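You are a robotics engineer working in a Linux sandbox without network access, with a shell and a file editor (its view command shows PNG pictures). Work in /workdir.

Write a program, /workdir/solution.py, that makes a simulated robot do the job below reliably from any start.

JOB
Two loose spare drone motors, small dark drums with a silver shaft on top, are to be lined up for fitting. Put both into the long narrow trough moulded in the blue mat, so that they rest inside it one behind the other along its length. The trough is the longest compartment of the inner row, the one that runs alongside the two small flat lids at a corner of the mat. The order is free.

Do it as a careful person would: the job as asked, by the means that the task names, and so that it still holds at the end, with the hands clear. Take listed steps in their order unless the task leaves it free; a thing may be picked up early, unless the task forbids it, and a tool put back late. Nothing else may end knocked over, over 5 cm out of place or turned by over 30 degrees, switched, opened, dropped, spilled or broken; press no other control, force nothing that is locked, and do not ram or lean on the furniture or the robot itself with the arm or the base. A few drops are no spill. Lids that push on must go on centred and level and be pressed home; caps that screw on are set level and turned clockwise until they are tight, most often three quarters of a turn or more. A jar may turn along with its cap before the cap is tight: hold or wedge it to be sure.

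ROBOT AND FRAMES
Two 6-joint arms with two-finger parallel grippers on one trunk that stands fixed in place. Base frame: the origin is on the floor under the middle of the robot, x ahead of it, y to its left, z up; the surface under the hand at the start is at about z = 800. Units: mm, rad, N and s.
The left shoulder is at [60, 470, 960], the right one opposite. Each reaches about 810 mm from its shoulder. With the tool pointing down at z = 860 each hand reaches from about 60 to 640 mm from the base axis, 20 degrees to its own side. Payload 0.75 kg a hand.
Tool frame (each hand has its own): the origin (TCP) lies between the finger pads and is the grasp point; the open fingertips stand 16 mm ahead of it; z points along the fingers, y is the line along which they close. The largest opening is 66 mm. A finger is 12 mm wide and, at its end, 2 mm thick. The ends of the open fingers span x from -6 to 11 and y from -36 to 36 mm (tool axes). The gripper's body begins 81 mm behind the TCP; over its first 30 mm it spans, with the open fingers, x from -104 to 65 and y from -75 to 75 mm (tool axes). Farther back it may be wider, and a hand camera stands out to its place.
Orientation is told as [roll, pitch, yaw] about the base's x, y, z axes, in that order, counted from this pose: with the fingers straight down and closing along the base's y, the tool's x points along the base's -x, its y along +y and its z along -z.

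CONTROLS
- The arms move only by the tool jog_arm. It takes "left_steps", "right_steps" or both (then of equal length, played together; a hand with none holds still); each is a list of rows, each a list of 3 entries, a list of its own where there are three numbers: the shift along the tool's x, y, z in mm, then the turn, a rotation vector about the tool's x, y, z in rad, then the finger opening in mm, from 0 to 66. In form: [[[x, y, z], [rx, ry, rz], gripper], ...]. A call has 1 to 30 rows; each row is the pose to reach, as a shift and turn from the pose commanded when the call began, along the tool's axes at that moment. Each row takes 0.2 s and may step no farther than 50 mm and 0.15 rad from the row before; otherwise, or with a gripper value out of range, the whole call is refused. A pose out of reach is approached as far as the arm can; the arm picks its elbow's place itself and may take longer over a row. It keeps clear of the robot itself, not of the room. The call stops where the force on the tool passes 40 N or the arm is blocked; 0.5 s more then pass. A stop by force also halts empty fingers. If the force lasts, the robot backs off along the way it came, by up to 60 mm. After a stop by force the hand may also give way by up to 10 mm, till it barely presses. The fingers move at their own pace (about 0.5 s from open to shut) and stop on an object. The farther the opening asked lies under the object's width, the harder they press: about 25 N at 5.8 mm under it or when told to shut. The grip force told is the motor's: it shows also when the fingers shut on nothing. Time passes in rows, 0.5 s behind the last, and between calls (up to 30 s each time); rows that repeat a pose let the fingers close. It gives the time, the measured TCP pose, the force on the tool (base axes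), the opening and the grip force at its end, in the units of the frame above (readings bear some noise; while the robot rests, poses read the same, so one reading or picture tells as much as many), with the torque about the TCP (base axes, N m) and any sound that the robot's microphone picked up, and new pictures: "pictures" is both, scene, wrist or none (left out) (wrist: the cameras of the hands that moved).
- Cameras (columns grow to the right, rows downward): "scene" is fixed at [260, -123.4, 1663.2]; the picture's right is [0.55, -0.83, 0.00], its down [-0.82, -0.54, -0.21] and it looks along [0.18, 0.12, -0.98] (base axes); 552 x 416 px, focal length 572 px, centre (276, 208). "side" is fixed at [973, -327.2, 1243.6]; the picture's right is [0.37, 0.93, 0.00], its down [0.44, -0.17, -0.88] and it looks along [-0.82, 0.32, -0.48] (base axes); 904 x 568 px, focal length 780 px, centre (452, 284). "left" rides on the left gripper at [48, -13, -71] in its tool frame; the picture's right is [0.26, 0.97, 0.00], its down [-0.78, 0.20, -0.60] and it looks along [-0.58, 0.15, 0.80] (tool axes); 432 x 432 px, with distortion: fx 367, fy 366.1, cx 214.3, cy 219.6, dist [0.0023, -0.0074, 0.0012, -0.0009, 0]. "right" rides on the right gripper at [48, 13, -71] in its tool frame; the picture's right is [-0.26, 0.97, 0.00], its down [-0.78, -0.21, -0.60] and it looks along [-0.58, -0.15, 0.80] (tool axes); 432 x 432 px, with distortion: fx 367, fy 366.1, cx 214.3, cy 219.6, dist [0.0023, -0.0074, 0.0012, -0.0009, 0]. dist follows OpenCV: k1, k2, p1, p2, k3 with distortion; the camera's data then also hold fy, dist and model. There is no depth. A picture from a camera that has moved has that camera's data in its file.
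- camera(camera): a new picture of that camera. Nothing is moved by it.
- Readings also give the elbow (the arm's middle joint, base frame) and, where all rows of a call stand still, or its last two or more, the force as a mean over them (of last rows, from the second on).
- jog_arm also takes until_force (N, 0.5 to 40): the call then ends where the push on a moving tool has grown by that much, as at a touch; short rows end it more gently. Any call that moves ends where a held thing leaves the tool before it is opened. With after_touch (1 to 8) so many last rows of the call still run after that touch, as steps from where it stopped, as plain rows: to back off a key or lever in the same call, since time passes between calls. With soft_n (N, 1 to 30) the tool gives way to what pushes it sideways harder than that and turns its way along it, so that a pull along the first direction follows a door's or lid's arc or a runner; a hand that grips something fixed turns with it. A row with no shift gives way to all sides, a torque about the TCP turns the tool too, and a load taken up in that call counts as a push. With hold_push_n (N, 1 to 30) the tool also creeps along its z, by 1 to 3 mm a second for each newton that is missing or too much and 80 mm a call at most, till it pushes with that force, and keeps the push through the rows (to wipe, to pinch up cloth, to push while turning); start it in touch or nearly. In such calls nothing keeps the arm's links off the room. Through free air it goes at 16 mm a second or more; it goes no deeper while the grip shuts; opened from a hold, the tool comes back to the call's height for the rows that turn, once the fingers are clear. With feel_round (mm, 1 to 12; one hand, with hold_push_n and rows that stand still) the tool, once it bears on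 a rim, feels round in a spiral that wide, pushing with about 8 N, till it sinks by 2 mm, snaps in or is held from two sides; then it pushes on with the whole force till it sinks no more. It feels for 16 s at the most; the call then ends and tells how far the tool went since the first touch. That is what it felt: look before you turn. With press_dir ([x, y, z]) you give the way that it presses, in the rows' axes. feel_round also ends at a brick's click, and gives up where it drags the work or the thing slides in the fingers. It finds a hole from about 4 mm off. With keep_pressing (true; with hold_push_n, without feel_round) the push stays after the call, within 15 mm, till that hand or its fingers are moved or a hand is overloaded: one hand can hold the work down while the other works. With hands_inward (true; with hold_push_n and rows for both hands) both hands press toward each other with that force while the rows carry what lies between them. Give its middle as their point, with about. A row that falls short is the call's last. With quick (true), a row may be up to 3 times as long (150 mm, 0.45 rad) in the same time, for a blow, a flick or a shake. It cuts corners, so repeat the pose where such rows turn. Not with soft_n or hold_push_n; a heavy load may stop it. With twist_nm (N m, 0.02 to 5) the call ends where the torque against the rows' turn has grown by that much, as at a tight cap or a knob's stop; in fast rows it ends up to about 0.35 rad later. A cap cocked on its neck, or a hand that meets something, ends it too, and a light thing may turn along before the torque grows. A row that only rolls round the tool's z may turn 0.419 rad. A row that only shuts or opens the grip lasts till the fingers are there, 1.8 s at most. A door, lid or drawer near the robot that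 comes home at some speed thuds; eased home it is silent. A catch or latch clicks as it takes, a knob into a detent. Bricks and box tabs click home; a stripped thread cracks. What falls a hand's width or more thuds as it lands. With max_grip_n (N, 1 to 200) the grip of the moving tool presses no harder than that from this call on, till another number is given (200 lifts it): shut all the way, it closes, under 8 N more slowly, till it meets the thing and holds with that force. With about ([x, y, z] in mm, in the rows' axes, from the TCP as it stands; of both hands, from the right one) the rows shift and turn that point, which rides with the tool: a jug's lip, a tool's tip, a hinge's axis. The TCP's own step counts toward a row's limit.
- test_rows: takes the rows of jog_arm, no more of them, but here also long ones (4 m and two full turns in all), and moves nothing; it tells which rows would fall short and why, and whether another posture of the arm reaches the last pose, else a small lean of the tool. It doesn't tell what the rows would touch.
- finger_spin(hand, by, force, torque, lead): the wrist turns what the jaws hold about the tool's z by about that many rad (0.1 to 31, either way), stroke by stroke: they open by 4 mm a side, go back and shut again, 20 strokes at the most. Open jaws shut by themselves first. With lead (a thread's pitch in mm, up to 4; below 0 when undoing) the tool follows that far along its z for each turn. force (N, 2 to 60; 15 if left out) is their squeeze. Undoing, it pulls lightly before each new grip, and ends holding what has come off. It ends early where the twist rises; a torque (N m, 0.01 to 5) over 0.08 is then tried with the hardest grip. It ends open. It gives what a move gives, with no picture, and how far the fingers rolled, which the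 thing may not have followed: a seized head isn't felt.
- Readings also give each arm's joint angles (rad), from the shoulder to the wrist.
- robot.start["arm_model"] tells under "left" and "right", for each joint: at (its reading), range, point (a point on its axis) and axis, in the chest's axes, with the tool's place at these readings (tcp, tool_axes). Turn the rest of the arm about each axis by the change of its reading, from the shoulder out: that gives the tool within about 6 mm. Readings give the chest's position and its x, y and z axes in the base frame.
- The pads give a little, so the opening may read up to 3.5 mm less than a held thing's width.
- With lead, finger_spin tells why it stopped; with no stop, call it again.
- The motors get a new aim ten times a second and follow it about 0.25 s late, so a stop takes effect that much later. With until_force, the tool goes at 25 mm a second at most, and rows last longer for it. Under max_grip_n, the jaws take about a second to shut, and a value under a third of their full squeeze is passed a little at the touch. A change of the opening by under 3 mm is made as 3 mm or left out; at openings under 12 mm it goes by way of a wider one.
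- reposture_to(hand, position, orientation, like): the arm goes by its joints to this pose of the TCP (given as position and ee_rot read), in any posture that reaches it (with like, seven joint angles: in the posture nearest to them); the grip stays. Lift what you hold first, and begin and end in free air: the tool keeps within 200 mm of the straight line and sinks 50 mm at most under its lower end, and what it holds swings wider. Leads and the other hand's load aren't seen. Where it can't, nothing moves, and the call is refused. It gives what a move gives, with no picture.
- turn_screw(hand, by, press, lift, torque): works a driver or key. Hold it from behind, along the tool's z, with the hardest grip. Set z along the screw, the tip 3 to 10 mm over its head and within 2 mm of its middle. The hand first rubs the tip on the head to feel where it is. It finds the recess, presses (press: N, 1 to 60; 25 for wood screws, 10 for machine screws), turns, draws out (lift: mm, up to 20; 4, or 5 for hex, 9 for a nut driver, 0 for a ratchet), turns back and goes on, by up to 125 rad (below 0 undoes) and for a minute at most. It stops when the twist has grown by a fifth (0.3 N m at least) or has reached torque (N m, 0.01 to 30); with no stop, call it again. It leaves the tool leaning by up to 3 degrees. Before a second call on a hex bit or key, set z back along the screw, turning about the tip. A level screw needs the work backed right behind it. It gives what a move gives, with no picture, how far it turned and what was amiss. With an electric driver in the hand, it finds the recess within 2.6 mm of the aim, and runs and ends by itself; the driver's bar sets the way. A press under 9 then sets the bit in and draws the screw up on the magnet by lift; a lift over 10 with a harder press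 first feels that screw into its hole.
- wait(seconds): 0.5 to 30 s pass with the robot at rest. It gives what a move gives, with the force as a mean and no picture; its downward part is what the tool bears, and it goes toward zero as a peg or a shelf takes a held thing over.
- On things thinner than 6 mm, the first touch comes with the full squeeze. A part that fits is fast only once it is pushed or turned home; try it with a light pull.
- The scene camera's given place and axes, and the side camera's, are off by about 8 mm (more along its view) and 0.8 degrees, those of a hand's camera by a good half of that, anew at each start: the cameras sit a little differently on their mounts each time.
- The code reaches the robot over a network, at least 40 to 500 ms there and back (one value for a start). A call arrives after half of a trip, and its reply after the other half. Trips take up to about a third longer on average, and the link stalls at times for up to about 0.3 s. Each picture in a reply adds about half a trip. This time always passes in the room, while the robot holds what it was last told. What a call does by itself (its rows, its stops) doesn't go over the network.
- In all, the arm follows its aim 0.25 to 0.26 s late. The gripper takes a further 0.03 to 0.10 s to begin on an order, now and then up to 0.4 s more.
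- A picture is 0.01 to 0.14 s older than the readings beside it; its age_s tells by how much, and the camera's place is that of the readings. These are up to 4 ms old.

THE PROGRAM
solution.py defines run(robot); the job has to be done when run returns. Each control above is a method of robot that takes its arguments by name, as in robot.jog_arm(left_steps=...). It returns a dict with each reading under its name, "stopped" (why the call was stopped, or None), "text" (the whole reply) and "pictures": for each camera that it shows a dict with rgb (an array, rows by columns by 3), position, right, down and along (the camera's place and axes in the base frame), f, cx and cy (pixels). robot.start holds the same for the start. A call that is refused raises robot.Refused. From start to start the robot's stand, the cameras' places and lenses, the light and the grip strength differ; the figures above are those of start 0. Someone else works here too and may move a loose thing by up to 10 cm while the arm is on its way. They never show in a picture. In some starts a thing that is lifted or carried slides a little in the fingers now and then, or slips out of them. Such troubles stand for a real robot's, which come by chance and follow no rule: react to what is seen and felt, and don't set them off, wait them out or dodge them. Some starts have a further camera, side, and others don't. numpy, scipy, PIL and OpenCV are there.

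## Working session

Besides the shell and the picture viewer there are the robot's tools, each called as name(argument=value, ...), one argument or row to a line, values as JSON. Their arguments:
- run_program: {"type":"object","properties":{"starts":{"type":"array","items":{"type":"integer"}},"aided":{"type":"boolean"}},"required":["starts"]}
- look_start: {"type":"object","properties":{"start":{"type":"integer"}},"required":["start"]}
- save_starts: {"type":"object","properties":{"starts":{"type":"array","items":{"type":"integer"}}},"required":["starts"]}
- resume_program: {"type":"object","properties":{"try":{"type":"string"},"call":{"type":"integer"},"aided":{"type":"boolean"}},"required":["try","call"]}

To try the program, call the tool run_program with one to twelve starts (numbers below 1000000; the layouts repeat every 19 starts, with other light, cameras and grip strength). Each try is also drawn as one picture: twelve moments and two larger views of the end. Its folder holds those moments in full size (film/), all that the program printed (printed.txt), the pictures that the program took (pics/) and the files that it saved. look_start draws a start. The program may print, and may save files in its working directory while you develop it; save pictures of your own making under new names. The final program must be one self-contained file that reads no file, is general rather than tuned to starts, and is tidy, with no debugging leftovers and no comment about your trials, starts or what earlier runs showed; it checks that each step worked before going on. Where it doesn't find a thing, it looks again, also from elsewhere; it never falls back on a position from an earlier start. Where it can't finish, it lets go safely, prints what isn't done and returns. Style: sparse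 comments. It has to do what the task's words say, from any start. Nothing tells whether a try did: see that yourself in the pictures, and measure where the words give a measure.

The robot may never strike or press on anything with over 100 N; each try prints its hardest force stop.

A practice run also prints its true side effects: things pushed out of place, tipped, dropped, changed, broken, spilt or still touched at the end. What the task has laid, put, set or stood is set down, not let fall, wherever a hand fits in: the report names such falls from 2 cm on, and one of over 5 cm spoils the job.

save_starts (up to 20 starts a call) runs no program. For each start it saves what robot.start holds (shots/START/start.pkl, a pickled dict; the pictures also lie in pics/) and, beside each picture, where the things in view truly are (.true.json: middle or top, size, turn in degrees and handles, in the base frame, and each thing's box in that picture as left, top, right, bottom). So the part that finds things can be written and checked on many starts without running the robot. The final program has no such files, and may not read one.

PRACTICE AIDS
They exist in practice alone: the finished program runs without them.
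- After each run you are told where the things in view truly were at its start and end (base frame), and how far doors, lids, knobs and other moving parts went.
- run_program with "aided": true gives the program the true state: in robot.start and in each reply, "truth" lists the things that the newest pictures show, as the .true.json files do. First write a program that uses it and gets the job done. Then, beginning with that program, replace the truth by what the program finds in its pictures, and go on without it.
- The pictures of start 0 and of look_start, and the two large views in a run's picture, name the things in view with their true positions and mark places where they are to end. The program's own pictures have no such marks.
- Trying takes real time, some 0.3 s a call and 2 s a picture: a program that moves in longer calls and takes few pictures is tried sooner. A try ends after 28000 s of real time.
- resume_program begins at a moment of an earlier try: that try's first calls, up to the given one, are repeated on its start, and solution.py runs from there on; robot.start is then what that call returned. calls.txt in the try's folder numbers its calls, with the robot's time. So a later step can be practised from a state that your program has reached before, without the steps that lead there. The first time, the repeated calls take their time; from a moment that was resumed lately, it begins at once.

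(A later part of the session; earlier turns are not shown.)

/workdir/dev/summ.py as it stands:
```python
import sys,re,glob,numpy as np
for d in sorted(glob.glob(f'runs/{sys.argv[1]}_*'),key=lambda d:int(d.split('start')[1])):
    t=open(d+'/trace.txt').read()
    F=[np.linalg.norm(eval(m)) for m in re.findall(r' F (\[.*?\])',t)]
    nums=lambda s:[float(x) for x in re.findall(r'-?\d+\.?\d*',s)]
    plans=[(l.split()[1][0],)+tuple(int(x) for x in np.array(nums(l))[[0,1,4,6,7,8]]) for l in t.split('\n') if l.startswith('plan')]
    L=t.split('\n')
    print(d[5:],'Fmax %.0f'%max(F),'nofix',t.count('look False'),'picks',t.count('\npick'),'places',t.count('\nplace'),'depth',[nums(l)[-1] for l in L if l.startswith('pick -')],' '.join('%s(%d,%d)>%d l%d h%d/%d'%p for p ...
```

run_program(
  starts=[23,26,27,28,29,30,31,32,33,34,35,36],
)

```text
start 23: the program ran to its end; ended at 76 s after 33 calls; force stops 0; side effects: none; picture: runs/013_start23/film.png
truly, at the start (base frame, mm): spare motor middle [440.0, 10.0, 804.0], turned -90.0 degrees; long mat tray top [537.0, -42.0, 802.0], turned -90.0 degrees; spare motor middle [460.0, -60.0, 804.0], turned -90.0 degrees; spare motor's bell middle [440.0, 10.0, 813.0], turned to -0.0 degrees (shut 0.0, open 360.0); spare motor's bell middle [460.0, -60.0, 813.0], turned to -0.0 degrees (shut 0.0, open 360.0); silicone work mat middle [448.0, -175.0, 803.0], turned -90.0 degrees; outer screw box lid middle [579.0, 11.0, 807.0], turned to -0.0 degrees (shut 0.0, open 150.0); inner screw box lid middle [579.0, -64.0, 807.0], turned to -0.0 degrees (shut 0.0, open 150.0); battery pack middle [665.0, 60.0, 824.0], turned -90.0 degrees; black wire of the yellow pack middle [668.0, 135.0, 817.0];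 battery pack middle [660.0, -150.0, 824.0], turned -90.0 degrees; red wire of the yellow pack middle [677.0, 135.0, 817.0]; plug of the red pack middle [660.0, -23.0, 809.0], turned 0.0 degrees; plug of the yellow pack middle [665.0, 187.0, 809.0], turned 0.0 degrees; black wire of the red pack middle [663.0, -75.0, 817.0]; red wire of the red pack middle [672.0, -75.0, 817.0]
truly, at the end (base frame, mm): spare motor middle [537.0, -42.0, 804.0], turned -91.0 degrees; long mat tray top [537.0, -42.0, 802.0], turned -90.0 degrees; spare motor middle [538.0, -101.0, 804.0], turned -90.0 degrees; silicone work mat middle [448.0, -175.0, 803.0], turned -90.0 degrees; brass insert middle [645.0, -430.0, 822.0], slid to 0.0 (shut 0.0, open 5.0); printed camera mount middle [645.0, -430.0, 812.0], turned -90.0 degrees; circuit board middle [650.0, -360.0, 806.0], turned -90.0 degrees; circuit board middle [650.0, -310.0, 806.0], turned -82.0 degrees; spare motor's bell middle [538.0, -101.0, 813.0], turned to -0.1 degrees (shut 0.0, open 360.0); nut driver middle [650.0, 479.0, 815.0], turned 175.0 degrees; throttle stick middle [703.0, 324.0, 861.0], turned to -25.0 degrees (shut -25.0, open 25.0)
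truly, parts that move: spare motor's bell turns from 0 (shut) to 360 (open) degrees: -0 at the start, -0 to -0 on the way, 0 at the end; spare motor's bell turns from 0 (shut) to 360 (open) degrees: -0 at the start, -0 to -0 on the way, -0 at the end; outer screw box lid turns from 0 (shut) to 150 (open) degrees: -0 at the start, -0 to -0 on the way, -0 at the end; inner screw box lid turns from 0 (shut) to 150 (open) degrees: -0 at the start, -0 to -0 on the way, -0 at the end; throttle stick turns from -25 (shut) to 25 (open) degrees: -25 at the start, -25 to -25 on the way, -25 at the end; brass insert slides from 0 (shut) to 5 (open) mm: 0 at the start, 0 to 0 on the way, 0 at the end; spare motor's bell turns from 0 (shut) to 360 (open) degrees: 0.1 at the start, 0.1 to 0.1 on the way, 0.1 at the end; spare motor's bell turns from 0 (shut) to 360 (open) degrees: 0.4 at the start, 0.4 to 0.4 on the way, 0.4 at the end
Trouble: the motor has slipped.
Both motors rest in the trough.

start 26: the program ran to its end; ended at 132 s after 50 calls; force stops 0; side effects: none; picture: runs/013_start26/film.png
truly, at the start (base frame, mm): spare motor middle [440.0, 10.0, 804.0], turned -90.0 degrees; long mat tray top [537.0, -42.0, 802.0], turned -90.0 degrees; spare motor middle [460.0, -60.0, 804.0], turned -90.0 degrees; spare motor's bell middle [440.0, 10.0, 813.0], turned to -0.0 degrees (shut 0.0, open 360.0); spare motor's bell middle [460.0, -60.0, 813.0], turned to -0.0 degrees (shut 0.0, open 360.0); silicone work mat middle [448.0, -175.0, 803.0], turned -90.0 degrees; outer screw box lid middle [579.0, 11.0, 807.0], turned to -0.0 degrees (shut 0.0, open 150.0); inner screw box lid middle [579.0, -64.0, 807.0], turned to -0.0 degrees (shut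 0.0, open 150.0); battery pack middle [665.0, 60.0, 824.0], turned -90.0 degrees; black wire of the yellow pack middle [668.0, 135.0, 817.0]; red wire of the yellow pack middle [677.0, 135.0, 817.0]; plug of the red pack middle [660.0, -23.0, 809.0], turned 0.0 degrees; plug of the yellow pack middle [665.0, 187.0, 809.0], turned 0.0 degrees; black wire of the red pack middle [663.0, -75.0, 817.0]; battery pack middle [660.0, -150.0, 824.0], turned -90.0 degrees; red wire of the red pack middle [672.0, -75.0, 817.0]
truly, at the end (base frame, mm): spare motor middle [534.0, -40.0, 804.0], turned -86.0 degrees; long mat tray top [537.0, -42.0, 802.0], turned -90.0 degrees; spare motor middle [536.0, -100.0, 804.0], turned -92.0 degrees; silicone work mat middle [448.0, -175.0, 803.0], turned -90.0 degrees; spare motor's bell middle [536.0, -100.0, 813.0], turned to -9.6 degrees (shut 0.0, open 360.0); printed camera mount middle [645.0, -430.0, 812.0], turned -90.0 degrees; circuit board middle [650.0, -360.0, 806.0], turned -90.0 degrees; circuit board middle [650.0, -310.0, 806.0], turned -82.0 degrees; nut driver middle [650.0, 479.0, 815.0], turned 175.0 degrees; throttle stick middle [703.0, 324.0, 861.0], turned to -25.0 degrees (shut -25.0, open 25.0)
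truly, parts that move: spare motor's bell turns from 0 (shut) to 360 (open) degrees: -0 at the start, -0 to -0 on the way, 0 at the end; spare motor's bell turns from 0 (shut) to 360 (open) degrees: -0 at the start, -0 to -0 on the way, -0 at the end; outer screw box lid turns from 0 (shut) to 150 (open) degrees: -0 at the start, -0 to -0 on the way, -0 at the end; inner screw box lid turns from 0 (shut) to 150 (open) degrees: -0 at the start, -0 to -0 on the way, -0 at the end; throttle stick turns from -25 (shut) to 25 (open) degrees: -25 at the start, -25 to -25 on the way, -25 at the end; spare motor's bell turns from 0 (shut) to 360 (open) degrees: -0.3 at the start, -0.3 to -0.3 on the way, -0.3 at the end; spare motor's bell turns from 0 (shut) to 360 (open) degrees: -0.3 at the start, -0.3 to -0.3 on the way, -0.3 at the end; spare motor's bell turns from 0 (shut) to 360 (open) degrees: -11.9 at the start, -11.9 to -11.9 on the way, -11.9 at the end
Trouble: the right arm was stopped: stopped in row 7 (right hand): the
Trouble: the motor isn't where it was.
Both motors rest in the trough.

start 27: the program ran to its end; ended at 87 s after 34 calls; force stops 0; side effects: none; picture: runs/013_start27/film.png
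truly, at the start (base frame, mm): spare motor middle [440.0, 60.0, 804.0], turned -90.0 degrees; long mat tray top [537.0, 8.0, 802.0], turned -90.0 degrees; spare motor middle [460.0, -10.0, 804.0], turned -90.0 degrees; silicone work mat middle [447.0, -125.0, 803.0], turned -90.0 degrees; spare motor's bell middle [460.0, -10.0, 813.0], turned to -0.0 degrees (shut 0.0, open 360.0); spare motor's bell middle [440.0, 60.0, 813.0], turned to -0.0 degrees (shut 0.0, open 360.0); inner screw box lid middle [579.0, -15.0, 807.0], turned to -0.0 degrees (shut 0.0, open 150.0); outer screw box lid middle [579.0, 61.0, 807.0], turned to -0.0 degrees (shut 0.0, open 150.0); battery pack middle [660.0, -100.0, 824.0], turned -90.0 degrees; black wire of the red pack middle [663.0, -25.0, 817.0]; black wire of the yellow pack middle [668.0, 185.0, 817.0]; plug of the yellow pack middle [665.0, 237.0, 809.0], turned 0.0 degrees; red wire of the yellow pack middle [677.0, 185.0, 817.0]; red wire of the red pack middle [672.0, -25.0, 817.0]; battery pack middle [665.0, 110.0, 824.0], turned -90.0 degrees; circuit board middle [650.0, -260.0, 806.0], turned -82.0 degrees
truly, at the end (base frame, mm): spare motor middle [537.0, 66.0, 804.0], turned -90.0 degrees; long mat tray top [537.0, 8.0, 802.0], turned -90.0 degrees; spare motor middle [537.0, -48.0, 804.0], turned -90.0 degrees; silicone work mat middle [448.0, -125.0, 803.0], turned -90.0 degrees; brass insert middle [645.0, -380.0, 822.0], slid to 0.0 (shut 0.0, open 5.0); printed camera mount middle [645.0, -380.0, 812.0], turned -90.0 degrees; circuit board middle [650.0, -310.0, 806.0], turned -90.0 degrees; circuit board middle [650.0, -260.0, 806.0], turned -82.0 degrees; throttle stick middle [703.0, 374.0, 861.0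], turned to -25.0 degrees (shut -25.0, open 25.0); spare motor's bell middle [537.0, 66.0, 813.0], turned to 0.4 degrees (shut 0.0, open 360.0); plug of the yellow pack middle [665.0, 237.0, 809.0], turned 0.0 degrees
truly, parts that move: spare motor's bell turns from 0 (shut) to 360 (open) degrees: -0 at the start, -0 to 0.4 on the way, 0.4 at the end; spare motor's bell turns from 0 (shut) to 360 (open) degrees: -0 at the start, -0 to -0 on the way, 0 at the end; inner screw box lid turns from 0 (shut) to 150 (open) degrees: -0 at the start, -0 to -0 on the way, -0 at the end; outer screw box lid turns from 0 (shut) to 150 (open) degrees: -0 at the start, -0 to -0 on the way, -0 at the end; pitch stick turns from -25 (shut) to 25 (open) degrees: 0 at the start, 0 to 0 on the way, 0 at the end; brass insert slides from 0 (shut) to 5 (open) mm: 0 at the start, 0 to 0 on the way, 0 at the end; pitch gimbal turns from -25 (shut) to 25 (open) degrees: -0 at the start, -0 to -0 on the way, -0 at the end; spare motor's bell turns from 0 (shut) to 360 (open) degrees: -0 at the start, -0 to 0.4 on the way, 0.4 at the end
Both motors rest in the trough.

start 28: the program ran to its end; ended at 153 s after 59 calls; force stops 0; side effects: none; picture: runs/013_start28/film.png
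truly, at the start (base frame, mm): spare motor middle [440.0, -40.0, 804.0], turned -90.0 degrees; long mat tray top [536.0, -92.0, 802.0], turned -90.0 degrees; spare motor middle [460.0, -110.0, 804.0], turned -90.0 degrees; silicone work mat middle [447.0, -225.0, 803.0], turned -90.0 degrees; spare motor's bell middle [460.0, -110.0, 813.0], turned to -0.0 degrees (shut 0.0, open 360.0); spare motor's bell middle [440.0, -40.0, 813.0], turned to -0.0 degrees (shut 0.0, open 360.0); inner screw box lid middle [579.0, -115.0, 807.0], turned to -0.0 degrees (shut 0.0, open 150.0); outer screw box lid middle [579.0, -39.0, 807.0], turned to -0.0 degrees (shut 0.0, open 150.0); battery pack middle [660.0, -200.0, 824.0], turned -90.0 degrees; black wire of the red pack middle [663.0, -125.0, 817.0]; red wire of the red pack middle [672.0, -125.0, 817.0]; plug of the red pack middle [660.0, -73.0, 809.0], turned 0.0 degrees; circuit board middle [650.0, -360.0, 806.0], turned -82.0 degrees; black wire of the yellow pack middle [668.0, 85.0, 817.0]; battery pack middle [665.0, 10.0, 824.0], turned -90.0 degrees; plug of the yellow pack middle [665.0, 137.0, 809.0], turned 0.0 degrees
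truly, at the end (base frame, mm): spare motor middle [538.0, -91.0, 804.0], turned -85.0 degrees; long mat tray top [537.0, -92.0, 802.0], turned -90.0 degrees; spare motor middle [538.0, -151.0, 804.0], turned -100.0 degrees; silicone work mat middle [448.0, -225.0, 803.0], turned -90.0 degrees; spare motor's bell middle [538.0, -151.0, 813.0], turned to -2.2 degrees (shut 0.0, open 360.0); circuit board middle [650.0, -360.0, 806.0], turned -82.0 degrees; circuit board middle [650.0, -410.0, 806.0], turned -90.0 degrees; brass insert middle [645.0, -480.0, 822.0], slid to 0.0 (shut 0.0, open 5.0); nut driver middle [650.0, 429.0, 815.0], turned 175.0 degrees; spare motor's bell middle [538.0, -91.0, 813.0], turned to -0.3 degrees (shut 0.0, open 360.0); printed camera mount middle [645.0, -480.0, 812.0], turned -90.0 degrees; inner screw box lid middle [579.0, -114.0, 807.0], turned to -0.0 degrees (shut 0.0, open 150.0); battery pack middle [660.0, -200.0, 824.0], turned -90.0 degrees
truly, parts that move: spare motor's bell turns from 0 (shut) to 360 (open) degrees: -0 at the start, -0 to -0 on the way, -0 at the end; spare motor's bell turns from 0 (shut) to 360 (open) degrees: -0 at the start, -0 to -0 on the way, -0 at the end; inner screw box lid turns from 0 (shut) to 150 (open) degrees: -0 at the start, -0 to -0 on the way, -0 at the end; outer screw box lid turns from 0 (shut) to 150 (open) degrees: -0 at the start, -0 to -0 on the way, -0 at the end; pitch stick turns from -25 (shut) to 25 (open) degrees: 0 at the start, 0 to 0 on the way, 0 at the end; throttle stick turns from -25 (shut) to 25 (open) degrees: -25 at the start, -25 to -25 on the way, -25 at the end; spare motor's bell turns from 0 (shut) to 360 (open) degrees: 0.2 at the start, 0.2 to 0.2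 on the way, 0.2 at the end; spare motor's bell turns from 0 (shut) to 360 (open) degrees: -1.1 at the start, -1.1 to -1.1 on the way, -1.1 at the end
Trouble: the motor isn't where it was.
Trouble: the right arm was stopped: stopped in row 5 (right hand): the
Trouble: the right arm was stopped: stopped in row 5 (right hand): the
Both motors rest in the trough.

start 29: the program ran to its end; ended at 80 s after 32 calls; force stops 0; side effects: none; picture: runs/013_start29/film.png
truly, at the start (base frame, mm): spare motor middle [440.0, 10.0, 804.0], turned -90.0 degrees; long mat tray top [537.0, -42.0, 802.0], turned -90.0 degrees; spare motor middle [460.0, -60.0, 804.0], turned -90.0 degrees; spare motor's bell middle [440.0, 10.0, 813.0], turned to -0.0 degrees (shut 0.0, open 360.0); spare motor's bell middle [460.0, -60.0, 813.0], turned to -0.0 degrees (shut 0.0, open 360.0); outer screw box lid middle [579.0, 11.0, 807.0], turned to -0.0 degrees (shut 0.0, open 150.0); inner screw box lid middle [579.0, -64.0, 807.0], turned to -0.0 degrees (shut 0.0, open 150.0); silicone work mat middle [448.0, -175.0, 803.0], turned -90.0 degrees; battery pack middle [665.0, 60.0, 824.0], turned -90.0 degrees; black wire of the yellow pack middle [668.0, 135.0, 817.0]; plug of the yellow pack middle [665.0, 187.0, 809.0], turned 0.0 degrees; red wire of the yellow pack middle [677.0, 135.0, 817.0]; plug of the red pack middle [660.0, -23.0, 809.0], turned 0.0 degrees; black wire of the red pack middle [663.0, -75.0, 817.0]; pitch stick middle [714.0, 236.0, 863.0], turned to 0.0 degrees (shut -25.0, open 25.0); red wire of the red pack middle [672.0, -75.0, 817.0]
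truly, at the end (base frame, mm): spare motor middle [538.0, -41.0, 804.0], turned -95.0 degrees; long mat tray top [537.0, -42.0, 802.0], turned -90.0 degrees; spare motor middle [537.0, -101.0, 804.0], turned -90.0 degrees; silicone work mat middle [448.0, -175.0, 803.0], turned -90.0 degrees; brass insert middle [645.0, -430.0, 822.0], slid to 0.0 (shut 0.0, open 5.0); printed camera mount middle [645.0, -430.0, 812.0], turned -90.0 degrees; circuit board middle [650.0, -360.0, 806.0], turned -90.0 degrees; spare motor's bell middle [537.0, -101.0, 813.0], turned to 0.8 degrees (shut 0.0, open 360.0); circuit board middle [650.0, -310.0, 806.0], turned -82.0 degrees; throttle stick middle [703.0, 324.0, 861.0], turned to -25.0 degrees (shut -25.0, open 25.0)
truly, parts that move: spare motor's bell turns from 0 (shut) to 360 (open) degrees: -0 at the start, -0 to 0.4 on the way, 0.4 at the end; spare motor's bell turns from 0 (shut) to 360 (open) degrees: -0 at the start, -0 to -0 on the way, -0 at the end; outer screw box lid turns from 0 (shut) to 150 (open) degrees: -0 at the start, -0 to -0 on the way, -0 at the end; inner screw box lid turns from 0 (shut) to 150 (open) degrees: -0 at the start, -0 to -0 on the way, -0 at the end; pitch stick turns from -25 (shut) to 25 (open) degrees: 0 at the start, 0 to 0 on the way, 0 at the end; throttle stick turns from -25 (shut) to 25 (open) degrees: -25 at the start, -25 to -25 on the way, -25 at the end; spare motor's bell turns from 0 (shut) to 360 (open) degrees: 0.8 at the start, 0.8 to 0.8 on the way, 0.8 at the end; spare motor's bell turns from 0 (shut) to 360 (open) degrees: 0.8 at the start, 0.8 to 0.8 on the way, 0.8 at the end
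Both motors rest in the trough.

start 30: the program ran to its end; ended at 99 s after 36 calls; force stops 0; side effects: none; picture: runs/013_start30/film.png
truly, at the start (base frame, mm): spare motor middle [440.0, 60.0, 804.0], turned -90.0 degrees; long mat tray top [537.0, 8.0, 802.0], turned -90.0 degrees; spare motor middle [460.0, -10.0, 804.0], turned -90.0 degrees; spare motor's bell middle [440.0, 60.0, 813.0], turned to -0.0 degrees (shut 0.0, open 360.0); silicone work mat middle [447.0, -125.0, 803.0], turned -90.0 degrees; spare motor's bell middle [460.0, -10.0, 813.0], turned to -0.0 degrees (shut 0.0, open 360.0); outer screw box lid middle [579.0, 61.0, 807.0], turned to -0.0 degrees (shut 0.0, open 150.0); inner screw box lid middle [579.0, -15.0, 807.0], turned to -0.0 degrees (shut 0.0, open 150.0); black wire of the yellow pack middle [668.0, 185.0, 817.0]; plug of the yellow pack middle [665.0, 237.0, 809.0], turned 0.0 degrees; battery pack middle [665.0, 110.0, 824.0], turned -90.0 degrees; red wire of the yellow pack middle [677.0, 185.0, 817.0]; pitch stick middle [714.0, 286.0, 863.0], turned to 0.0 degrees (shut -25.0, open 25.0); battery pack middle [660.0, -100.0, 824.0], turned -90.0 degrees; pitch gimbal middle [714.0, 286.0, 839.0], turned to -0.0 degrees (shut -25.0, open 25.0); throttle stick middle [703.0, 374.0, 861.0], turned to -25.0 degrees (shut -25.0, open 25.0)
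truly, at the end (base frame, mm): spare motor middle [536.0, 67.0, 804.0], turned -90.0 degrees; long mat tray top [537.0, 8.0, 802.0], turned -90.0 degrees; spare motor middle [535.0, -51.0, 804.0], turned -88.0 degrees; silicone work mat middle [448.0, -125.0, 803.0], turned -90.0 degrees; printed camera mount middle [645.0, -380.0, 812.0], turned -90.0 degrees; circuit board middle [650.0, -310.0, 806.0], turned -90.0 degrees; circuit board middle [650.0, -260.0, 806.0], turned -82.0 degrees; spare motor's bell middle [536.0, 67.0, 813.0], turned to -0.2 degrees (shut 0.0, open 360.0); plug of the yellow pack middle [665.0, 237.0, 809.0], turned 0.0 degrees; spare motor's bell middle [535.0, -51.0, 813.0], turned to -2.2 degrees (shut 0.0, open 360.0)
truly, parts that move: spare motor's bell turns from 0 (shut) to 360 (open) degrees: -0 at the start, -0 to -0 on the way, -0 at the end; spare motor's bell turns from 0 (shut) to 360 (open) degrees: -0 at the start, -0 to -0 on the way, 0 at the end; outer screw box lid turns from 0 (shut) to 150 (open) degrees: -0 at the start, -0 to -0 on the way, -0 at the end; inner screw box lid turns from 0 (shut) to 150 (open) degrees: -0 at the start, -0 to -0 on the way, -0 at the end; pitch stick turns from -25 (shut) to 25 (open) degrees: 0 at the start, 0 to 0 on the way, 0 at the end; pitch gimbal turns from -25 (shut) to 25 (open) degrees: -0 at the start, -0 to -0 on the way, -0 at the end; throttle stick turns from -25 (shut) to 25 (open) degrees: -25 at the start, -25 to -25 on the way, -25 at the end; spare motor's bell turns from 0 (shut) to 360 (open) degrees: -0 at the start, -0 to -0 on the way, 0 at the end
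Trouble: the motor isn't where it was.
Trouble: the right arm was stopped: stopped in row 1 (right hand): the
Both motors rest in the trough.

start 31: the program ran to its end; ended at 132 s after 49 calls; force stops 0; side effects: none; picture: runs/013_start31/film.png
truly, at the start (base frame, mm): spare motor middle [440.0, -40.0, 804.0], turned -90.0 degrees; long mat tray top [537.0, -92.0, 802.0], turned -90.0 degrees; spare motor middle [460.0, -110.0, 804.0], turned -90.0 degrees; silicone work mat middle [448.0, -225.0, 803.0], turned -90.0 degrees; spare motor's bell middle [440.0, -40.0, 813.0], turned to -0.0 degrees (shut 0.0, open 360.0); spare motor's bell middle [460.0, -110.0, 813.0], turned to -0.0 degrees (shut 0.0, open 360.0); circuit board middle [650.0, -360.0, 806.0], turned -82.0 degrees; circuit board middle [650.0, -410.0, 806.0], turned -90.0 degrees; battery pack middle [660.0, -200.0, 824.0], turned -90.0 degrees; inner screw box lid middle [579.0, -114.0, 807.0], turned to -0.0 degrees (shut 0.0, open 150.0); brass insert middle [645.0, -480.0, 822.0], slid to 0.0 (shut 0.0, open 5.0); printed camera mount middle [645.0, -480.0, 812.0], turned -90.0 degrees; outer screw box lid middle [579.0, -39.0, 807.0], turned to -0.0 degrees (shut 0.0, open 150.0); black wire of the red pack middle [663.0, -125.0, 817.0]; red wire of the red pack middle [672.0, -125.0, 817.0]; battery pack middle [665.0, 10.0, 824.0], turned -90.0 degrees
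truly, at the end (base frame, mm): spare motor middle [536.0, -149.0, 804.0], turned -91.0 degrees; long mat tray top [537.0, -92.0, 802.0], turned -90.0 degrees; spare motor middle [538.0, -87.0, 804.0], turned -96.0 degrees; silicone work mat middle [448.0, -225.0, 803.0], turned -90.0 degrees; spare motor's bell middle [536.0, -149.0, 813.0], turned to -3.2 degrees (shut 0.0, open 360.0); circuit board middle [650.0, -360.0, 806.0], turned -82.0 degrees; circuit board middle [650.0, -410.0, 806.0], turned -90.0 degrees; nut driver middle [650.0, 429.0, 815.0], turned 175.0 degrees; printed camera mount middle [645.0, -480.0, 812.0], turned -90.0 degrees; spare motor's bell middle [538.0, -87.0, 813.0], turned to 5.9 degrees (shut 0.0, open 360.0); inner screw box lid middle [579.0, -114.0, 807.0], turned to -0.0 degrees (shut 0.0, open 150.0); battery pack middle [660.0, -200.0, 824.0], turned -90.0 degrees; throttle stick middle [703.0, 274.0, 861.0], turned to -25.0 degrees (shut -25.0, open 25.0)
truly, parts that move: spare motor's bell turns from 0 (shut) to 360 (open) degrees: -0 at the start, -0 to -0 on the way, 0 at the end; spare motor's bell turns from 0 (shut) to 360 (open) degrees: -0 at the start, -0 to -0 on the way, -0 at the end; inner screw box lid turns from 0 (shut) to 150 (open) degrees: -0 at the start, -0 to -0 on the way, -0 at the end; brass insert slides from 0 (shut) to 5 (open) mm: 0 at the start, 0 to 0 on the way, 0 at the end; outer screw box lid turns from 0 (shut) to 150 (open) degrees: -0 at the start, -0 to -0 on the way, -0 at the end; throttle stick turns from -25 (shut) to 25 (open) degrees: -25 at the start, -25 to -25 on the way, -25 at the end; spare motor's bell turns from 0 (shut) to 360 (open) degrees: 0.1 at the start, 0.1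 to 0.1 on the way, 0.1 at the end; spare motor's bell turns from 0 (shut) to 360 (open) degrees: -0.2 at the start, -0.2 to -0.2 on the way, -0.2 at the end
Trouble: the motor isn't where it was.
Trouble: the right arm was stopped: stopped in row 6 (right hand): the
Both motors rest in the trough.

start 32: the program ran to its end; ended at 147 s after 64 calls; force stops 0; side effects: none; picture: runs/013_start32/film.png
truly, at the start (base frame, mm): spare motor middle [440.0, 10.0, 804.0], turned -90.0 degrees; long mat tray top [536.0, -42.0, 802.0], turned -90.0 degrees; spare motor middle [460.0, -60.0, 804.0], turned -90.0 degrees; spare motor's bell middle [440.0, 10.0, 813.0], turned to -0.0 degrees (shut 0.0, open 360.0); silicone work mat middle [447.0, -175.0, 803.0], turned -90.0 degrees; spare motor's bell middle [460.0, -60.0, 813.0], turned to -0.0 degrees (shut 0.0, open 360.0); outer screw box lid middle [579.0, 11.0, 807.0], turned to -0.0 degrees (shut 0.0, open 150.0); inner screw box lid middle [579.0, -65.0, 807.0], turned to -0.0 degrees (shut 0.0, open 150.0); black wire of the yellow pack middle [668.0, 135.0, 817.0]; battery pack middle [665.0, 60.0, 824.0], turned -90.0 degrees; plug of the yellow pack middle [665.0, 187.0, 809.0], turned 0.0 degrees; red wire of the yellow pack middle [677.0, 135.0, 817.0]; pitch stick middle [714.0, 236.0, 863.0], turned to 0.0 degrees (shut -25.0, open 25.0); battery pack middle [660.0, -150.0, 824.0], turned -90.0 degrees; plug of the red pack middle [660.0, -23.0, 809.0], turned 0.0 degrees; pitch gimbal middle [714.0, 236.0, 839.0], turned to -0.0 degrees (shut -25.0, open 25.0)
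truly, at the end (base frame, mm): spare motor middle [539.0, -40.0, 804.0], turned -94.0 degrees; long mat tray top [537.0, -42.0, 802.0], turned -90.0 degrees; spare motor middle [538.0, -100.0, 804.0], turned -93.0 degrees; silicone work mat middle [448.0, -175.0, 803.0], turned -90.0 degrees; brass insert middle [645.0, -430.0, 822.0], slid to 0.0 (shut 0.0, open 5.0); printed camera mount middle [645.0, -430.0, 812.0], turned -90.0 degrees; circuit board middle [650.0, -360.0, 806.0], turned -90.0 degrees; circuit board middle [650.0, -310.0, 806.0], turned -82.0 degrees; spare motor's bell middle [538.0, -100.0, 813.0], turned to 2.1 degrees (shut 0.0, open 360.0); nut driver middle [650.0, 479.0, 815.0], turned 175.0 degrees; throttle stick middle [703.0, 324.0, 861.0], turned to -25.0 degrees (shut -25.0, open 25.0)
truly, parts that move: spare motor's bell turns from 0 (shut) to 360 (open) degrees: -0 at the start, -0 to -0 on the way, -0 at the end; spare motor's bell turns from 0 (shut) to 360 (open) degrees: -0 at the start, -0 to -0 on the way, -0 at the end; outer screw box lid turns from 0 (shut) to 150 (open) degrees: -0 at the start, -0 to -0 on the way, -0 at the end; inner screw box lid turns from 0 (shut) to 150 (open) degrees: -0 at the start, -0 to -0 on the way, -0 at the end; pitch stick turns from -25 (shut) to 25 (open) degrees: 0 at the start, 0 to 0 on the way, 0 at the end; pitch gimbal turns from -25 (shut) to 25 (open) degrees: -0 at the start, -0 to -0 on the way, -0 at the end; throttle stick turns from -25 (shut) to 25 (open) degrees: -25 at the start, -25 to -25 on the way, -25 at the end; spare motor's bell turns from 0 (shut) to 360 (open) degrees: 0.3 at the start, 0.3 to 0.3 on the way, 0.3 at the end
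Trouble: the right arm was stopped: stopped in row 5 (right hand): the
Trouble: the right arm was stopped: stopped in row 4 (right hand): the
Trouble: the right arm was stopped: stopped in row 6 (right hand): the
Both motors rest in the trough.

start 33: the program ran to its end; ended at 85 s after 34 calls; force stops 0; side effects: none; picture: runs/013_start33/film.png
truly, at the start (base frame, mm): spare motor middle [440.0, 60.0, 804.0], turned -90.0 degrees; long mat tray top [537.0, 8.0, 802.0], turned -90.0 degrees; spare motor middle [460.0, -10.0, 804.0], turned -90.0 degrees; spare motor's bell middle [440.0, 60.0, 813.0], turned to -0.0 degrees (shut 0.0, open 360.0); silicone work mat middle [447.0, -125.0, 803.0], turned -90.0 degrees; spare motor's bell middle [460.0, -10.0, 813.0], turned to -0.0 degrees (shut 0.0, open 360.0); inner screw box lid middle [579.0, -15.0, 807.0], turned to -0.0 degrees (shut 0.0, open 150.0); outer screw box lid middle [579.0, 61.0, 807.0], turned to -0.0 degrees (shut 0.0, open 150.0); battery pack middle [660.0, -100.0, 824.0], turned -90.0 degrees; battery pack middle [665.0, 110.0, 824.0], turned -90.0 degrees; black wire of the red pack middle [663.0, -25.0, 817.0]; black wire of the yellow pack middle [668.0, 185.0, 817.0]; red wire of the red pack middle [672.0, -25.0, 817.0]; circuit board middle [650.0, -260.0, 806.0], turned -82.0 degrees; plug of the red pack middle [660.0, 27.0, 809.0], turned 0.0 degrees; red wire of the yellow pack middle [677.0, 185.0, 817.0]
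truly, at the end (base frame, mm): spare motor middle [538.0, 67.0, 804.0], turned -89.0 degrees; long mat tray top [537.0, 8.0, 802.0], turned -90.0 degrees; spare motor middle [535.0, -51.0, 804.0], turned -91.0 degrees; silicone work mat middle [448.0, -125.0, 803.0], turned -90.0 degrees; brass insert middle [645.0, -380.0, 822.0], slid to 0.0 (shut 0.0, open 5.0); printed camera mount middle [645.0, -380.0, 812.0], turned -90.0 degrees; circuit board middle [650.0, -310.0, 806.0], turned -90.0 degrees; circuit board middle [650.0, -260.0, 806.0], turned -82.0 degrees; spare motor's bell middle [538.0, 67.0, 813.0], turned to 0.3 degrees (shut 0.0, open 360.0); spare motor's bell middle [535.0, -51.0, 813.0], turned to 1.1 degrees (shut 0.0, open 360.0); plug of the yellow pack middle [665.0, 237.0, 809.0], turned 0.0 degrees
truly, parts that move: spare motor's bell turns from 0 (shut) to 360 (open) degrees: -0 at the start, -0 to -0 on the way, 0 at the end; spare motor's bell turns from 0 (shut) to 360 (open) degrees: -0 at the start, -0 to -0 on the way, -0 at the end; inner screw box lid turns from 0 (shut) to 150 (open) degrees: -0 at the start, -0 to -0 on the way, -0 at the end; outer screw box lid turns from 0 (shut) to 150 (open) degrees: -0 at the start, -0 to -0 on the way, -0 at the end; throttle stick turns from -25 (shut) to 25 (open) degrees: -25 at the start, -25 to -25 on the way, -25 at the end; spare motor's bell turns from 0 (shut) to 360 (open) degrees: 0.3 at the start, 0.3 to 0.3 on the way, 0.3 at the end; spare motor's bell turns from 0 (shut) to 360 (open) degrees: 0.3 at the start, 0.3 to 0.3 on the way, 0.3 at the end; spare motor's bell turns from 0 (shut) to 360 (open) degrees: 0.3 at the start, 0.3 to 0.3 on the way, 0.3 at the end
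Both motors rest in the trough.

start 34: the program ran to its end; ended at 101 s after 41 calls; force stops 0; side effects: none; picture: runs/013_start34/film.png
truly, at the start (base frame, mm): spare motor middle [440.0, 10.0, 804.0], turned -90.0 degrees; long mat tray top [536.0, -42.0, 802.0], turned -90.0 degrees; spare motor middle [460.0, -60.0, 804.0], turned -90.0 degrees; silicone work mat middle [447.0, -175.0, 803.0], turned -90.0 degrees; spare motor's bell middle [460.0, -60.0, 813.0], turned to -0.0 degrees (shut 0.0, open 360.0); spare motor's bell middle [440.0, 10.0, 813.0], turned to -0.0 degrees (shut 0.0, open 360.0); inner screw box lid middle [579.0, -65.0, 807.0], turned to -0.0 degrees (shut 0.0, open 150.0); outer screw box lid middle [579.0, 11.0, 807.0], turned to -0.0 degrees (shut 0.0, open 150.0); battery pack middle [660.0, -150.0, 824.0], turned -90.0 degrees; circuit board middle [650.0, -310.0, 806.0], turned -82.0 degrees; black wire of the red pack middle [663.0, -75.0, 817.0]; circuit board middle [650.0, -360.0, 806.0], turned -90.0 degrees; red wire of the red pack middle [672.0, -75.0, 817.0]; battery pack middle [665.0, 60.0, 824.0], turned -90.0 degrees; black wire of the yellow pack middle [668.0, 135.0, 817.0]; brass insert middle [645.0, -430.0, 822.0], slid to 0.0 (shut 0.0, open 5.0)
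truly, at the end (base frame, mm): spare motor middle [537.0, -41.0, 804.0], turned -99.0 degrees; long mat tray top [537.0, -42.0, 802.0], turned -90.0 degrees; spare motor middle [536.0, -101.0, 804.0], turned -90.0 degrees; silicone work mat middle [448.0, -175.0, 803.0], turned -90.0 degrees; brass insert middle [645.0, -430.0, 822.0], slid to 0.0 (shut 0.0, open 5.0); printed camera mount middle [645.0, -430.0, 812.0], turned -90.0 degrees; circuit board middle [650.0, -360.0, 806.0], turned -90.0 degrees; circuit board middle [650.0, -310.0, 806.0], turned -82.0 degrees; spare motor's bell middle [536.0, -101.0, 813.0], turned to 0.2 degrees (shut 0.0, open 360.0); nut driver middle [650.0, 479.0, 815.0], turned 175.0 degrees; throttle stick middle [703.0, 324.0, 861.0], turned to -25.0 degrees (shut -25.0, open 25.0)
truly, parts that move: spare motor's bell turns from 0 (shut) to 360 (open) degrees: -0 at the start, -0 to -0 on the way, -0 at the end; spare motor's bell turns from 0 (shut) to 360 (open) degrees: -0 at the start, -0 to -0 on the way, -0 at the end; inner screw box lid turns from 0 (shut) to 150 (open) degrees: -0 at the start, -0 to -0 on the way, -0 at the end; outer screw box lid turns from 0 (shut) to 150 (open) degrees: -0 at the start, -0 to -0 on the way, -0 at the end; brass insert slides from 0 (shut) to 5 (open) mm: 0 at the start, 0 to 0 on the way, 0 at the end; throttle stick turns from -25 (shut) to 25 (open) degrees: -25 at the start, -25 to -25 on the way, -25 at the end; spare motor's bell turns from 0 (shut) to 360 (open) degrees: 0.1 at the start, 0.1 to 0.1 on the way, 0.1 at the end; spare motor's bell turns from 0 (shut) to 360 (open) degrees: 0.1 at the start, 0.1 to 0.1 on the way, 0.1 at the end
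Trouble: the right arm was stopped: stopped in row 5 (right hand): the
Both motors rest in the trough.

start 35: the program ran to its end; ended at 86 s after 34 calls; force stops 0; side effects: none; picture: runs/013_start35/film.png
truly, at the start (base frame, mm): spare motor middle [440.0, 60.0, 804.0], turned -90.0 degrees; long mat tray top [537.0, 8.0, 802.0], turned -90.0 degrees; spare motor middle [460.0, -10.0, 804.0], turned -90.0 degrees; silicone work mat middle [447.0, -125.0, 803.0], turned -90.0 degrees; spare motor's bell middle [460.0, -10.0, 813.0], turned to -0.0 degrees (shut 0.0, open 360.0); spare motor's bell middle [440.0, 60.0, 813.0], turned to -0.0 degrees (shut 0.0, open 360.0); inner screw box lid middle [579.0, -15.0, 807.0], turned to -0.0 degrees (shut 0.0, open 150.0); outer screw box lid middle [579.0, 61.0, 807.0], turned to -0.0 degrees (shut 0.0, open 150.0); battery pack middle [660.0, -100.0, 824.0], turned -90.0 degrees; black wire of the red pack middle [663.0, -25.0, 817.0]; red wire of the red pack middle [672.0, -25.0, 817.0]; circuit board middle [650.0, -260.0, 806.0], turned -82.0 degrees; plug of the red pack middle [660.0, 27.0, 809.0], turned 0.0 degrees; circuit board middle [650.0, -310.0, 806.0], turned -90.0 degrees; battery pack middle [665.0, 110.0, 824.0], turned -90.0 degrees; battery pack middle [740.0, -70.0, 824.0], turned -90.0 degrees
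truly, at the end (base frame, mm): spare motor middle [538.0, 65.0, 804.0], turned -96.0 degrees; long mat tray top [537.0, 8.0, 802.0], turned -90.0 degrees; spare motor middle [538.0, -49.0, 804.0], turned -88.0 degrees; silicone work mat middle [448.0, -125.0, 803.0], turned -90.0 degrees; brass insert middle [645.0, -380.0, 822.0], slid to 0.0 (shut 0.0, open 5.0); printed camera mount middle [645.0, -380.0, 812.0], turned -90.0 degrees; circuit board middle [650.0, -310.0, 806.0], turned -90.0 degrees; circuit board middle [650.0, -260.0, 806.0], turned -82.0 degrees; spare motor's bell middle [538.0, 65.0, 813.0], turned to 6.9 degrees (shut 0.0, open 360.0); plug of the yellow pack middle [665.0, 237.0, 809.0], turned 0.0 degrees
truly, parts that move: spare motor's bell turns from 0 (shut) to 360 (open) degrees: -0 at the start, -0 to -0 on the way, -0 at the end; spare motor's bell turns from 0 (shut) to 360 (open) degrees: -0 at the start, -0 to -0 on the way, 0 at the end; inner screw box lid turns from 0 (shut) to 150 (open) degrees: -0 at the start, -0 to -0 on the way, -0 at the end; outer screw box lid turns from 0 (shut) to 150 (open) degrees: -0 at the start, -0 to -0 on the way, -0 at the end; spare motor's bell turns from 0 (shut) to 360 (open) degrees: -0 at the start, -0 to 6.9 on the way, 6.9 at the end; throttle stick turns from -25 (shut) to 25 (open) degrees: -25 at the start, -25 to -25 on the way, -25 at the end; spare motor's bell turns from 0 (shut) to 360 (open) degrees: 0.5 at the start, 0.5 to 0.5 on the way, 0.5 at the end; spare motor's bell turns from 0 (shut) to 360 (open) degrees: 0.5 at the start, 0.5 to 0.5 on the way, 0.5 at the end
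Both motors rest in the trough.

start 36: the program ran to its end; ended at 82 s after 32 calls; force stops 0; side effects: none; picture: runs/013_start36/film.png
truly, at the start (base frame, mm): spare motor middle [440.0, 10.0, 804.0], turned -90.0 degrees; long mat tray top [536.0, -42.0, 802.0], turned -90.0 degrees; spare motor middle [460.0, -60.0, 804.0], turned -90.0 degrees; silicone work mat middle [447.0, -175.0, 803.0], turned -90.0 degrees; spare motor's bell middle [460.0, -60.0, 813.0], turned to -0.0 degrees (shut 0.0, open 360.0); spare motor's bell middle [440.0, 10.0, 813.0], turned to -0.0 degrees (shut 0.0, open 360.0); inner screw box lid middle [579.0, -65.0, 807.0], turned to -0.0 degrees (shut 0.0, open 150.0); outer screw box lid middle [579.0, 11.0, 807.0], turned to -0.0 degrees (shut 0.0, open 150.0); battery pack middle [660.0, -150.0, 824.0], turned -90.0 degrees; black wire of the red pack middle [663.0, -75.0, 817.0]; red wire of the red pack middle [672.0, -75.0, 817.0]; circuit board middle [650.0, -310.0, 806.0], turned -82.0 degrees; plug of the red pack middle [660.0, -23.0, 809.0], turned 0.0 degrees; circuit board middle [650.0, -360.0, 806.0], turned -90.0 degrees; battery pack middle [740.0, -120.0, 824.0], turned -90.0 degrees; battery pack middle [665.0, 60.0, 824.0], turned -90.0 degrees
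truly, at the end (base frame, mm): spare motor middle [537.0, -54.0, 804.0], turned -88.0 degrees; long mat tray top [537.0, -42.0, 802.0], turned -90.0 degrees; spare motor middle [539.0, -101.0, 804.0], turned -89.0 degrees; silicone work mat middle [448.0, -175.0, 803.0], turned -90.0 degrees; brass insert middle [645.0, -430.0, 822.0], slid to 0.0 (shut 0.0, open 5.0); printed camera mount middle [645.0, -430.0, 812.0], turned -90.0 degrees; circuit board middle [650.0, -360.0, 806.0], turned -90.0 degrees; spare motor's bell middle [539.0, -101.0, 813.0], turned to -1.2 degrees (shut 0.0, open 360.0); circuit board middle [650.0, -310.0, 806.0], turned -82.0 degrees; nut driver middle [650.0, 479.0, 815.0], turned 175.0 degrees; throttle stick middle [703.0, 324.0, 861.0], turned to -25.0 degrees (shut -25.0, open 25.0); spare motor's bell middle [537.0, -54.0, 813.0], turned to -1.8 degrees (shut 0.0, open 360.0)
truly, parts that move: spare motor's bell turns from 0 (shut) to 360 (open) degrees: -0 at the start, -0 to -0 on the way, 0 at the end; spare motor's bell turns from 0 (shut) to 360 (open) degrees: -0 at the start, -0 to -0 on the way, -0 at the end; inner screw box lid turns from 0 (shut) to 150 (open) degrees: -0 at the start, -0 to -0 on the way, -0 at the end; outer screw box lid turns from 0 (shut) to 150 (open) degrees: -0 at the start, -0 to -0 on the way, -0 at the end; throttle stick turns from -25 (shut) to 25 (open) degrees: -25 at the start, -25 to -25 on the way, -25 at the end; spare motor's bell turns from 0 (shut) to 360 (open) degrees: 0.5 at the start, 0.5 to 0.5 on the way, 0.5 at the end; spare motor's bell turns from 0 (shut) to 360 (open) degrees: 0.5 at the start, 0.5 to 0.5 on the way, 0.5 at the end; spare motor's bell turns from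 0 (shut) to 360 (open) degrees: 0.5 at the start, 0.5 to 0.5 on the way, 0.5 at the end
Both motors rest in the trough.
```

```bash
cd /workdir; python3 dev/summ.py 013 | cut -c1-330; for s in 32 28; do echo == $s; grep -v "look\|^pick [0-9]\|loose" runs/013_start$s/trace.txt | grep -B4 -A2 "Trouble" | cut -c1-170; done
```

```text
013_start23 Fmax 28 nofix 0 picks 8 places 5 depth [2.9, 2.4] r(14,117)>73 l16 h12/12 r(-6,186)>132 l25 h12/12
013_start26 Fmax 29 nofix 1 picks 13 places 5 depth [3.5, 3.6, 2.7] r(14,115)>73 l16 h12/12 r(48,99)>73 l16 h12/12 r(-6,185)>132 l28 h12/12 r(-56,149)>132 l25 h12/12
013_start27 Fmax 31 nofix 0 picks 8 places 6 depth [2.9, 2.7] l(-8,185)>194 l19 h-12/-12 r(14,116)>73 l22 h12/12
013_start28 Fmax 31 nofix 3 picks 18 places 8 depth [3.0, 2.8, 3.2, 3.0] r(14,116)>73 l16 h12/12 r(-6,185)>132 l16 h12/12 r(-5,194)>132 l16 h12/12 r(-48,95)>73 l16 h12/12 r(-49,93)>73 l16 h24/12
013_start29 Fmax 29 nofix 0 picks 8 places 6 depth [3.2, 2.5] r(12,115)>73 l16 h12/12 r(-8,184)>132 l25 h12/12
013_start30 Fmax 27 nofix 0 picks 10 places 4 depth [3.3, 2.7] l(-6,185)>194 l19 h-12/-12 l(44,187)>194 l19 h-12/-12 r(14,117)>73 l25 h12/12
013_start31 Fmax 30 nofix 0 picks 13 places 6 depth [3.2, 2.9, 2.9] r(12,115)>73 l16 h12/12 r(48,160)>132 l16 h12/12 r(-8,185)>73 l16 h12/12 r(25,147)>73 l16 h12/12
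013_start32 Fmax 30 nofix 1 picks 20 places 6 depth [3.3, 3.3, 3.0, 2.5, 2.9] r(14,115)>73 l16 h12/12 r(13,121)>73 l16 h12/12 r(-6,184)>132 l22 h12/12 r(6,175)>132 l25 h12/12 r(28,163)>132 l22 h12/12
013_start33 Fmax 29 nofix 0 picks 8 places 6 depth [3.0, 2.3] l(-8,185)>194 l22 h-12/-12 r(14,116)>73 l25 h12/12
013_start34 Fmax 30 nofix 0 picks 12 places 6 depth [3.3, 2.9, 2.7] r(12,114)>73 l16 h12/12 r(-7,185)>132 l22 h12/12 r(-7,189)>132 l22 h24/12
013_start35 Fmax 29 nofix 0 picks 8 places 6 depth [2.7, 3.0] r(14,115)>73 l22 h12/12 l(-6,184)>194 l19 h-12/-12
013_start36 Fmax 26 nofix 0 picks 8 places 6 depth [3.6, 2.8] r(12,116)>73 l16 h12/12 r(-6,186)>121 l25 h12/12
== 32
   #7 t23.0 right by [  8.4   2.  -29.8] miss [ 0.3 -0.5 -1.2] F [-12.4, -13.3, 2.8] gap 46.1 0.0
   #8 t25.2 right by [  2.9   1.1 -12.2] miss [0.1 0.4 3.5] F [-12.6, -13.4, 6.5] gap 46.3 0.0
pick -3.7 [ 13.5 114.8   2.4] [-0.4 -0.1] [-0.1 -0.2 -0.2] 3.3
held [ 0.4 -0.2  0.9] [ 13.3 115.4   2.6] [-0.5 -0.3] 3.1
Trouble: the right arm was stopped: stopped in row 5 (right hand): the held thing left the tool; the commanded pose is now the measured one.
   #13 t34.8 right by [-10.4  -2.5  36.6] miss [-0.8  1.3  4.3] F [12.5, 13.5, -3.6] gap 38.3 0.0
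plan right [ 13. 121.   4.] [89.25 73.    2.  ] [16. 12. 12.] 46.0
--
pick -3.7 [ -6.  185.6   2.2] [0.2 0.4] [ 0.5  1.1 -0.1] 3.0
held [ 0.1 -0.2  1.6] [ -7.  183.6   3.1] [0.2 0.1] 2.6
   #33 t76.2 right by [ 0.  0. 15.] miss [0.8 0.2 0.6] F [4.6, 7.2, -8.7] gap 26.3 26.0
held [-0.  -0.3  2. ] [ -6.2 183.5  18.3] [0.2 0.2] 2.3
Trouble: the right arm was stopped: stopped in row 4 (right hand): the held thing left the tool; the commanded pose is now the measured one.
   #36 t81.9 right by [-16.   -3.1  40.4] miss [-1.8  0.7  2.3] F [12.5, 15.7, -4.9] gap 38.3 0.2
plan right [  6. 175.   3.] [ 89.25 132.     2.  ] [25. 12. 12.] 46.0
--
pick -3.7 [  7.2 175.6   2.1] [0.3 0.3] [-0.6 -1.4  0.9] 2.5
held [-1.2 -0.2  2.6] [  5.9 176.8   2.7] [0.  0.2] 2.2
   #43 t96.6 right by [-0.  0. 15.] miss [ 0.4 -0.7  0. ] F [2.0, 2.1, -7.6] gap 26.3 26.9
held [-1.1 -0.1  2.6] [  7.  176.1  16.8] [0.3 0.3] 2.2
Trouble: the right arm was stopped: stopped in row 6 (right hand): the held thing left the tool; the commanded pose is now the measured one.
   #46 t103.0 right by [-18.1  -3.9  41.2] miss [-0.3  1.9  2. ] F [16.3, 18.6, -3.4] gap 38.3 0.1
   #47 t108.1 right by [-181.8 -344.4  140.5] miss [-1.6 -1.1  5.3] F [10.6, 5.1, 2.3] gap 38.3 0.1
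== 28
plan right [ 14. 116.   2.] [89.25 73.    2.  ] [16. 12. 12.] 46.0
   #5 t17.4 right by [ 36.1  25.2 -45.1] miss [-0.8  1.4 -1.1] F [-10.9, -12.6, 1.1] gap 46.0 0.0
   #6 t19.8 right by [ 12.8   1.5 -44.8] miss [ 0.9 -1.2  1. ] F [-2.8, -1.9, 4.7] gap 46.0 0.2
   #7 t22.7 right by [  6.6   3.3 -31.4] miss [ 1.2 -0.4  0.4] F [-11.4, -11.5, 3.8] gap 46.0 0.1
Trouble: the motor isn't where it was.
   #8 t25.7 right by [-13.7  -2.8  48.4] miss [-1.2  1.2  0.2] F [10.1, 10.6, -6.1] gap 46.0 0.1
   #9 t30.2 right by [-146.2 -255.8  142.3] miss [-0.7  0.3  3.2] F [10.4, 6.7, 2.0] gap 46.0 0.0
--
   #14 t45.9 right by [  6.3   2.4 -31.8] miss [1.1 0.1 2.9] F [-7.0, -9.0, 4.7] gap 46.0 0.0
   #15 t48.5 right by [  1.7   1.1 -16.4] miss [0.3 0.9 4. ] F [-17.6, -20.6, 7.9] gap 46.5 1.0
pick -3.7 [ -6.4 185.4   2.5] [-0.2  0.2] [ 0.6 -0.3 -0.1] 3.0
held [ 1.  -0.1  1.2] [ -5.8 185.3   2.2] [-0.7  0.1] 2.6
Trouble: the right arm was stopped: stopped in row 5 (right hand): the held thing left the tool; the commanded pose is now the measured one.
   #20 t58.9 right by [-10.2  -2.8  35.6] miss [-1.3  1.2 -0.2] F [14.9, 17.4, -3.5] gap 38.4 0.1
plan right [ -5. 194.   3.] [ 89.25 132.     2.  ] [16. 12. 12.] 46.0
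--
   #38 t104.0 right by [  5.8   2.6 -29.9] miss [ 0.1 -0.7 -0.4] F [-8.1, -7.2, 5.0] gap 46.4 0.1
   #39 t106.4 right by [  2.7   1.6 -13.2] miss [-1.2 -0.2  3.7] F [-16.2, -13.2, 12.4] gap 46.9 1.8
pick -3.7 [-51.2  94.4   3.8] [-0.1 -0.1] [-1.3  0.2  0.2] 3.2
held [-1.2 -0.2  1.5] [-49.9  94.1   3.7] [-0.6  0.3] 2.9
Trouble: the right arm was stopped: stopped in row 5 (right hand): the held thing left the tool; the commanded pose is now the measured one.
   #44 t116.6 right by [-10.9  -2.2  38. ] miss [-1.2 -0.  -1.5] F [8.1, 10.2, -6.3] gap 38.4 0.0
plan right [-49.  93.   3.] [89.25 73.    2.  ] [16. 24. 12.] 46.0
```

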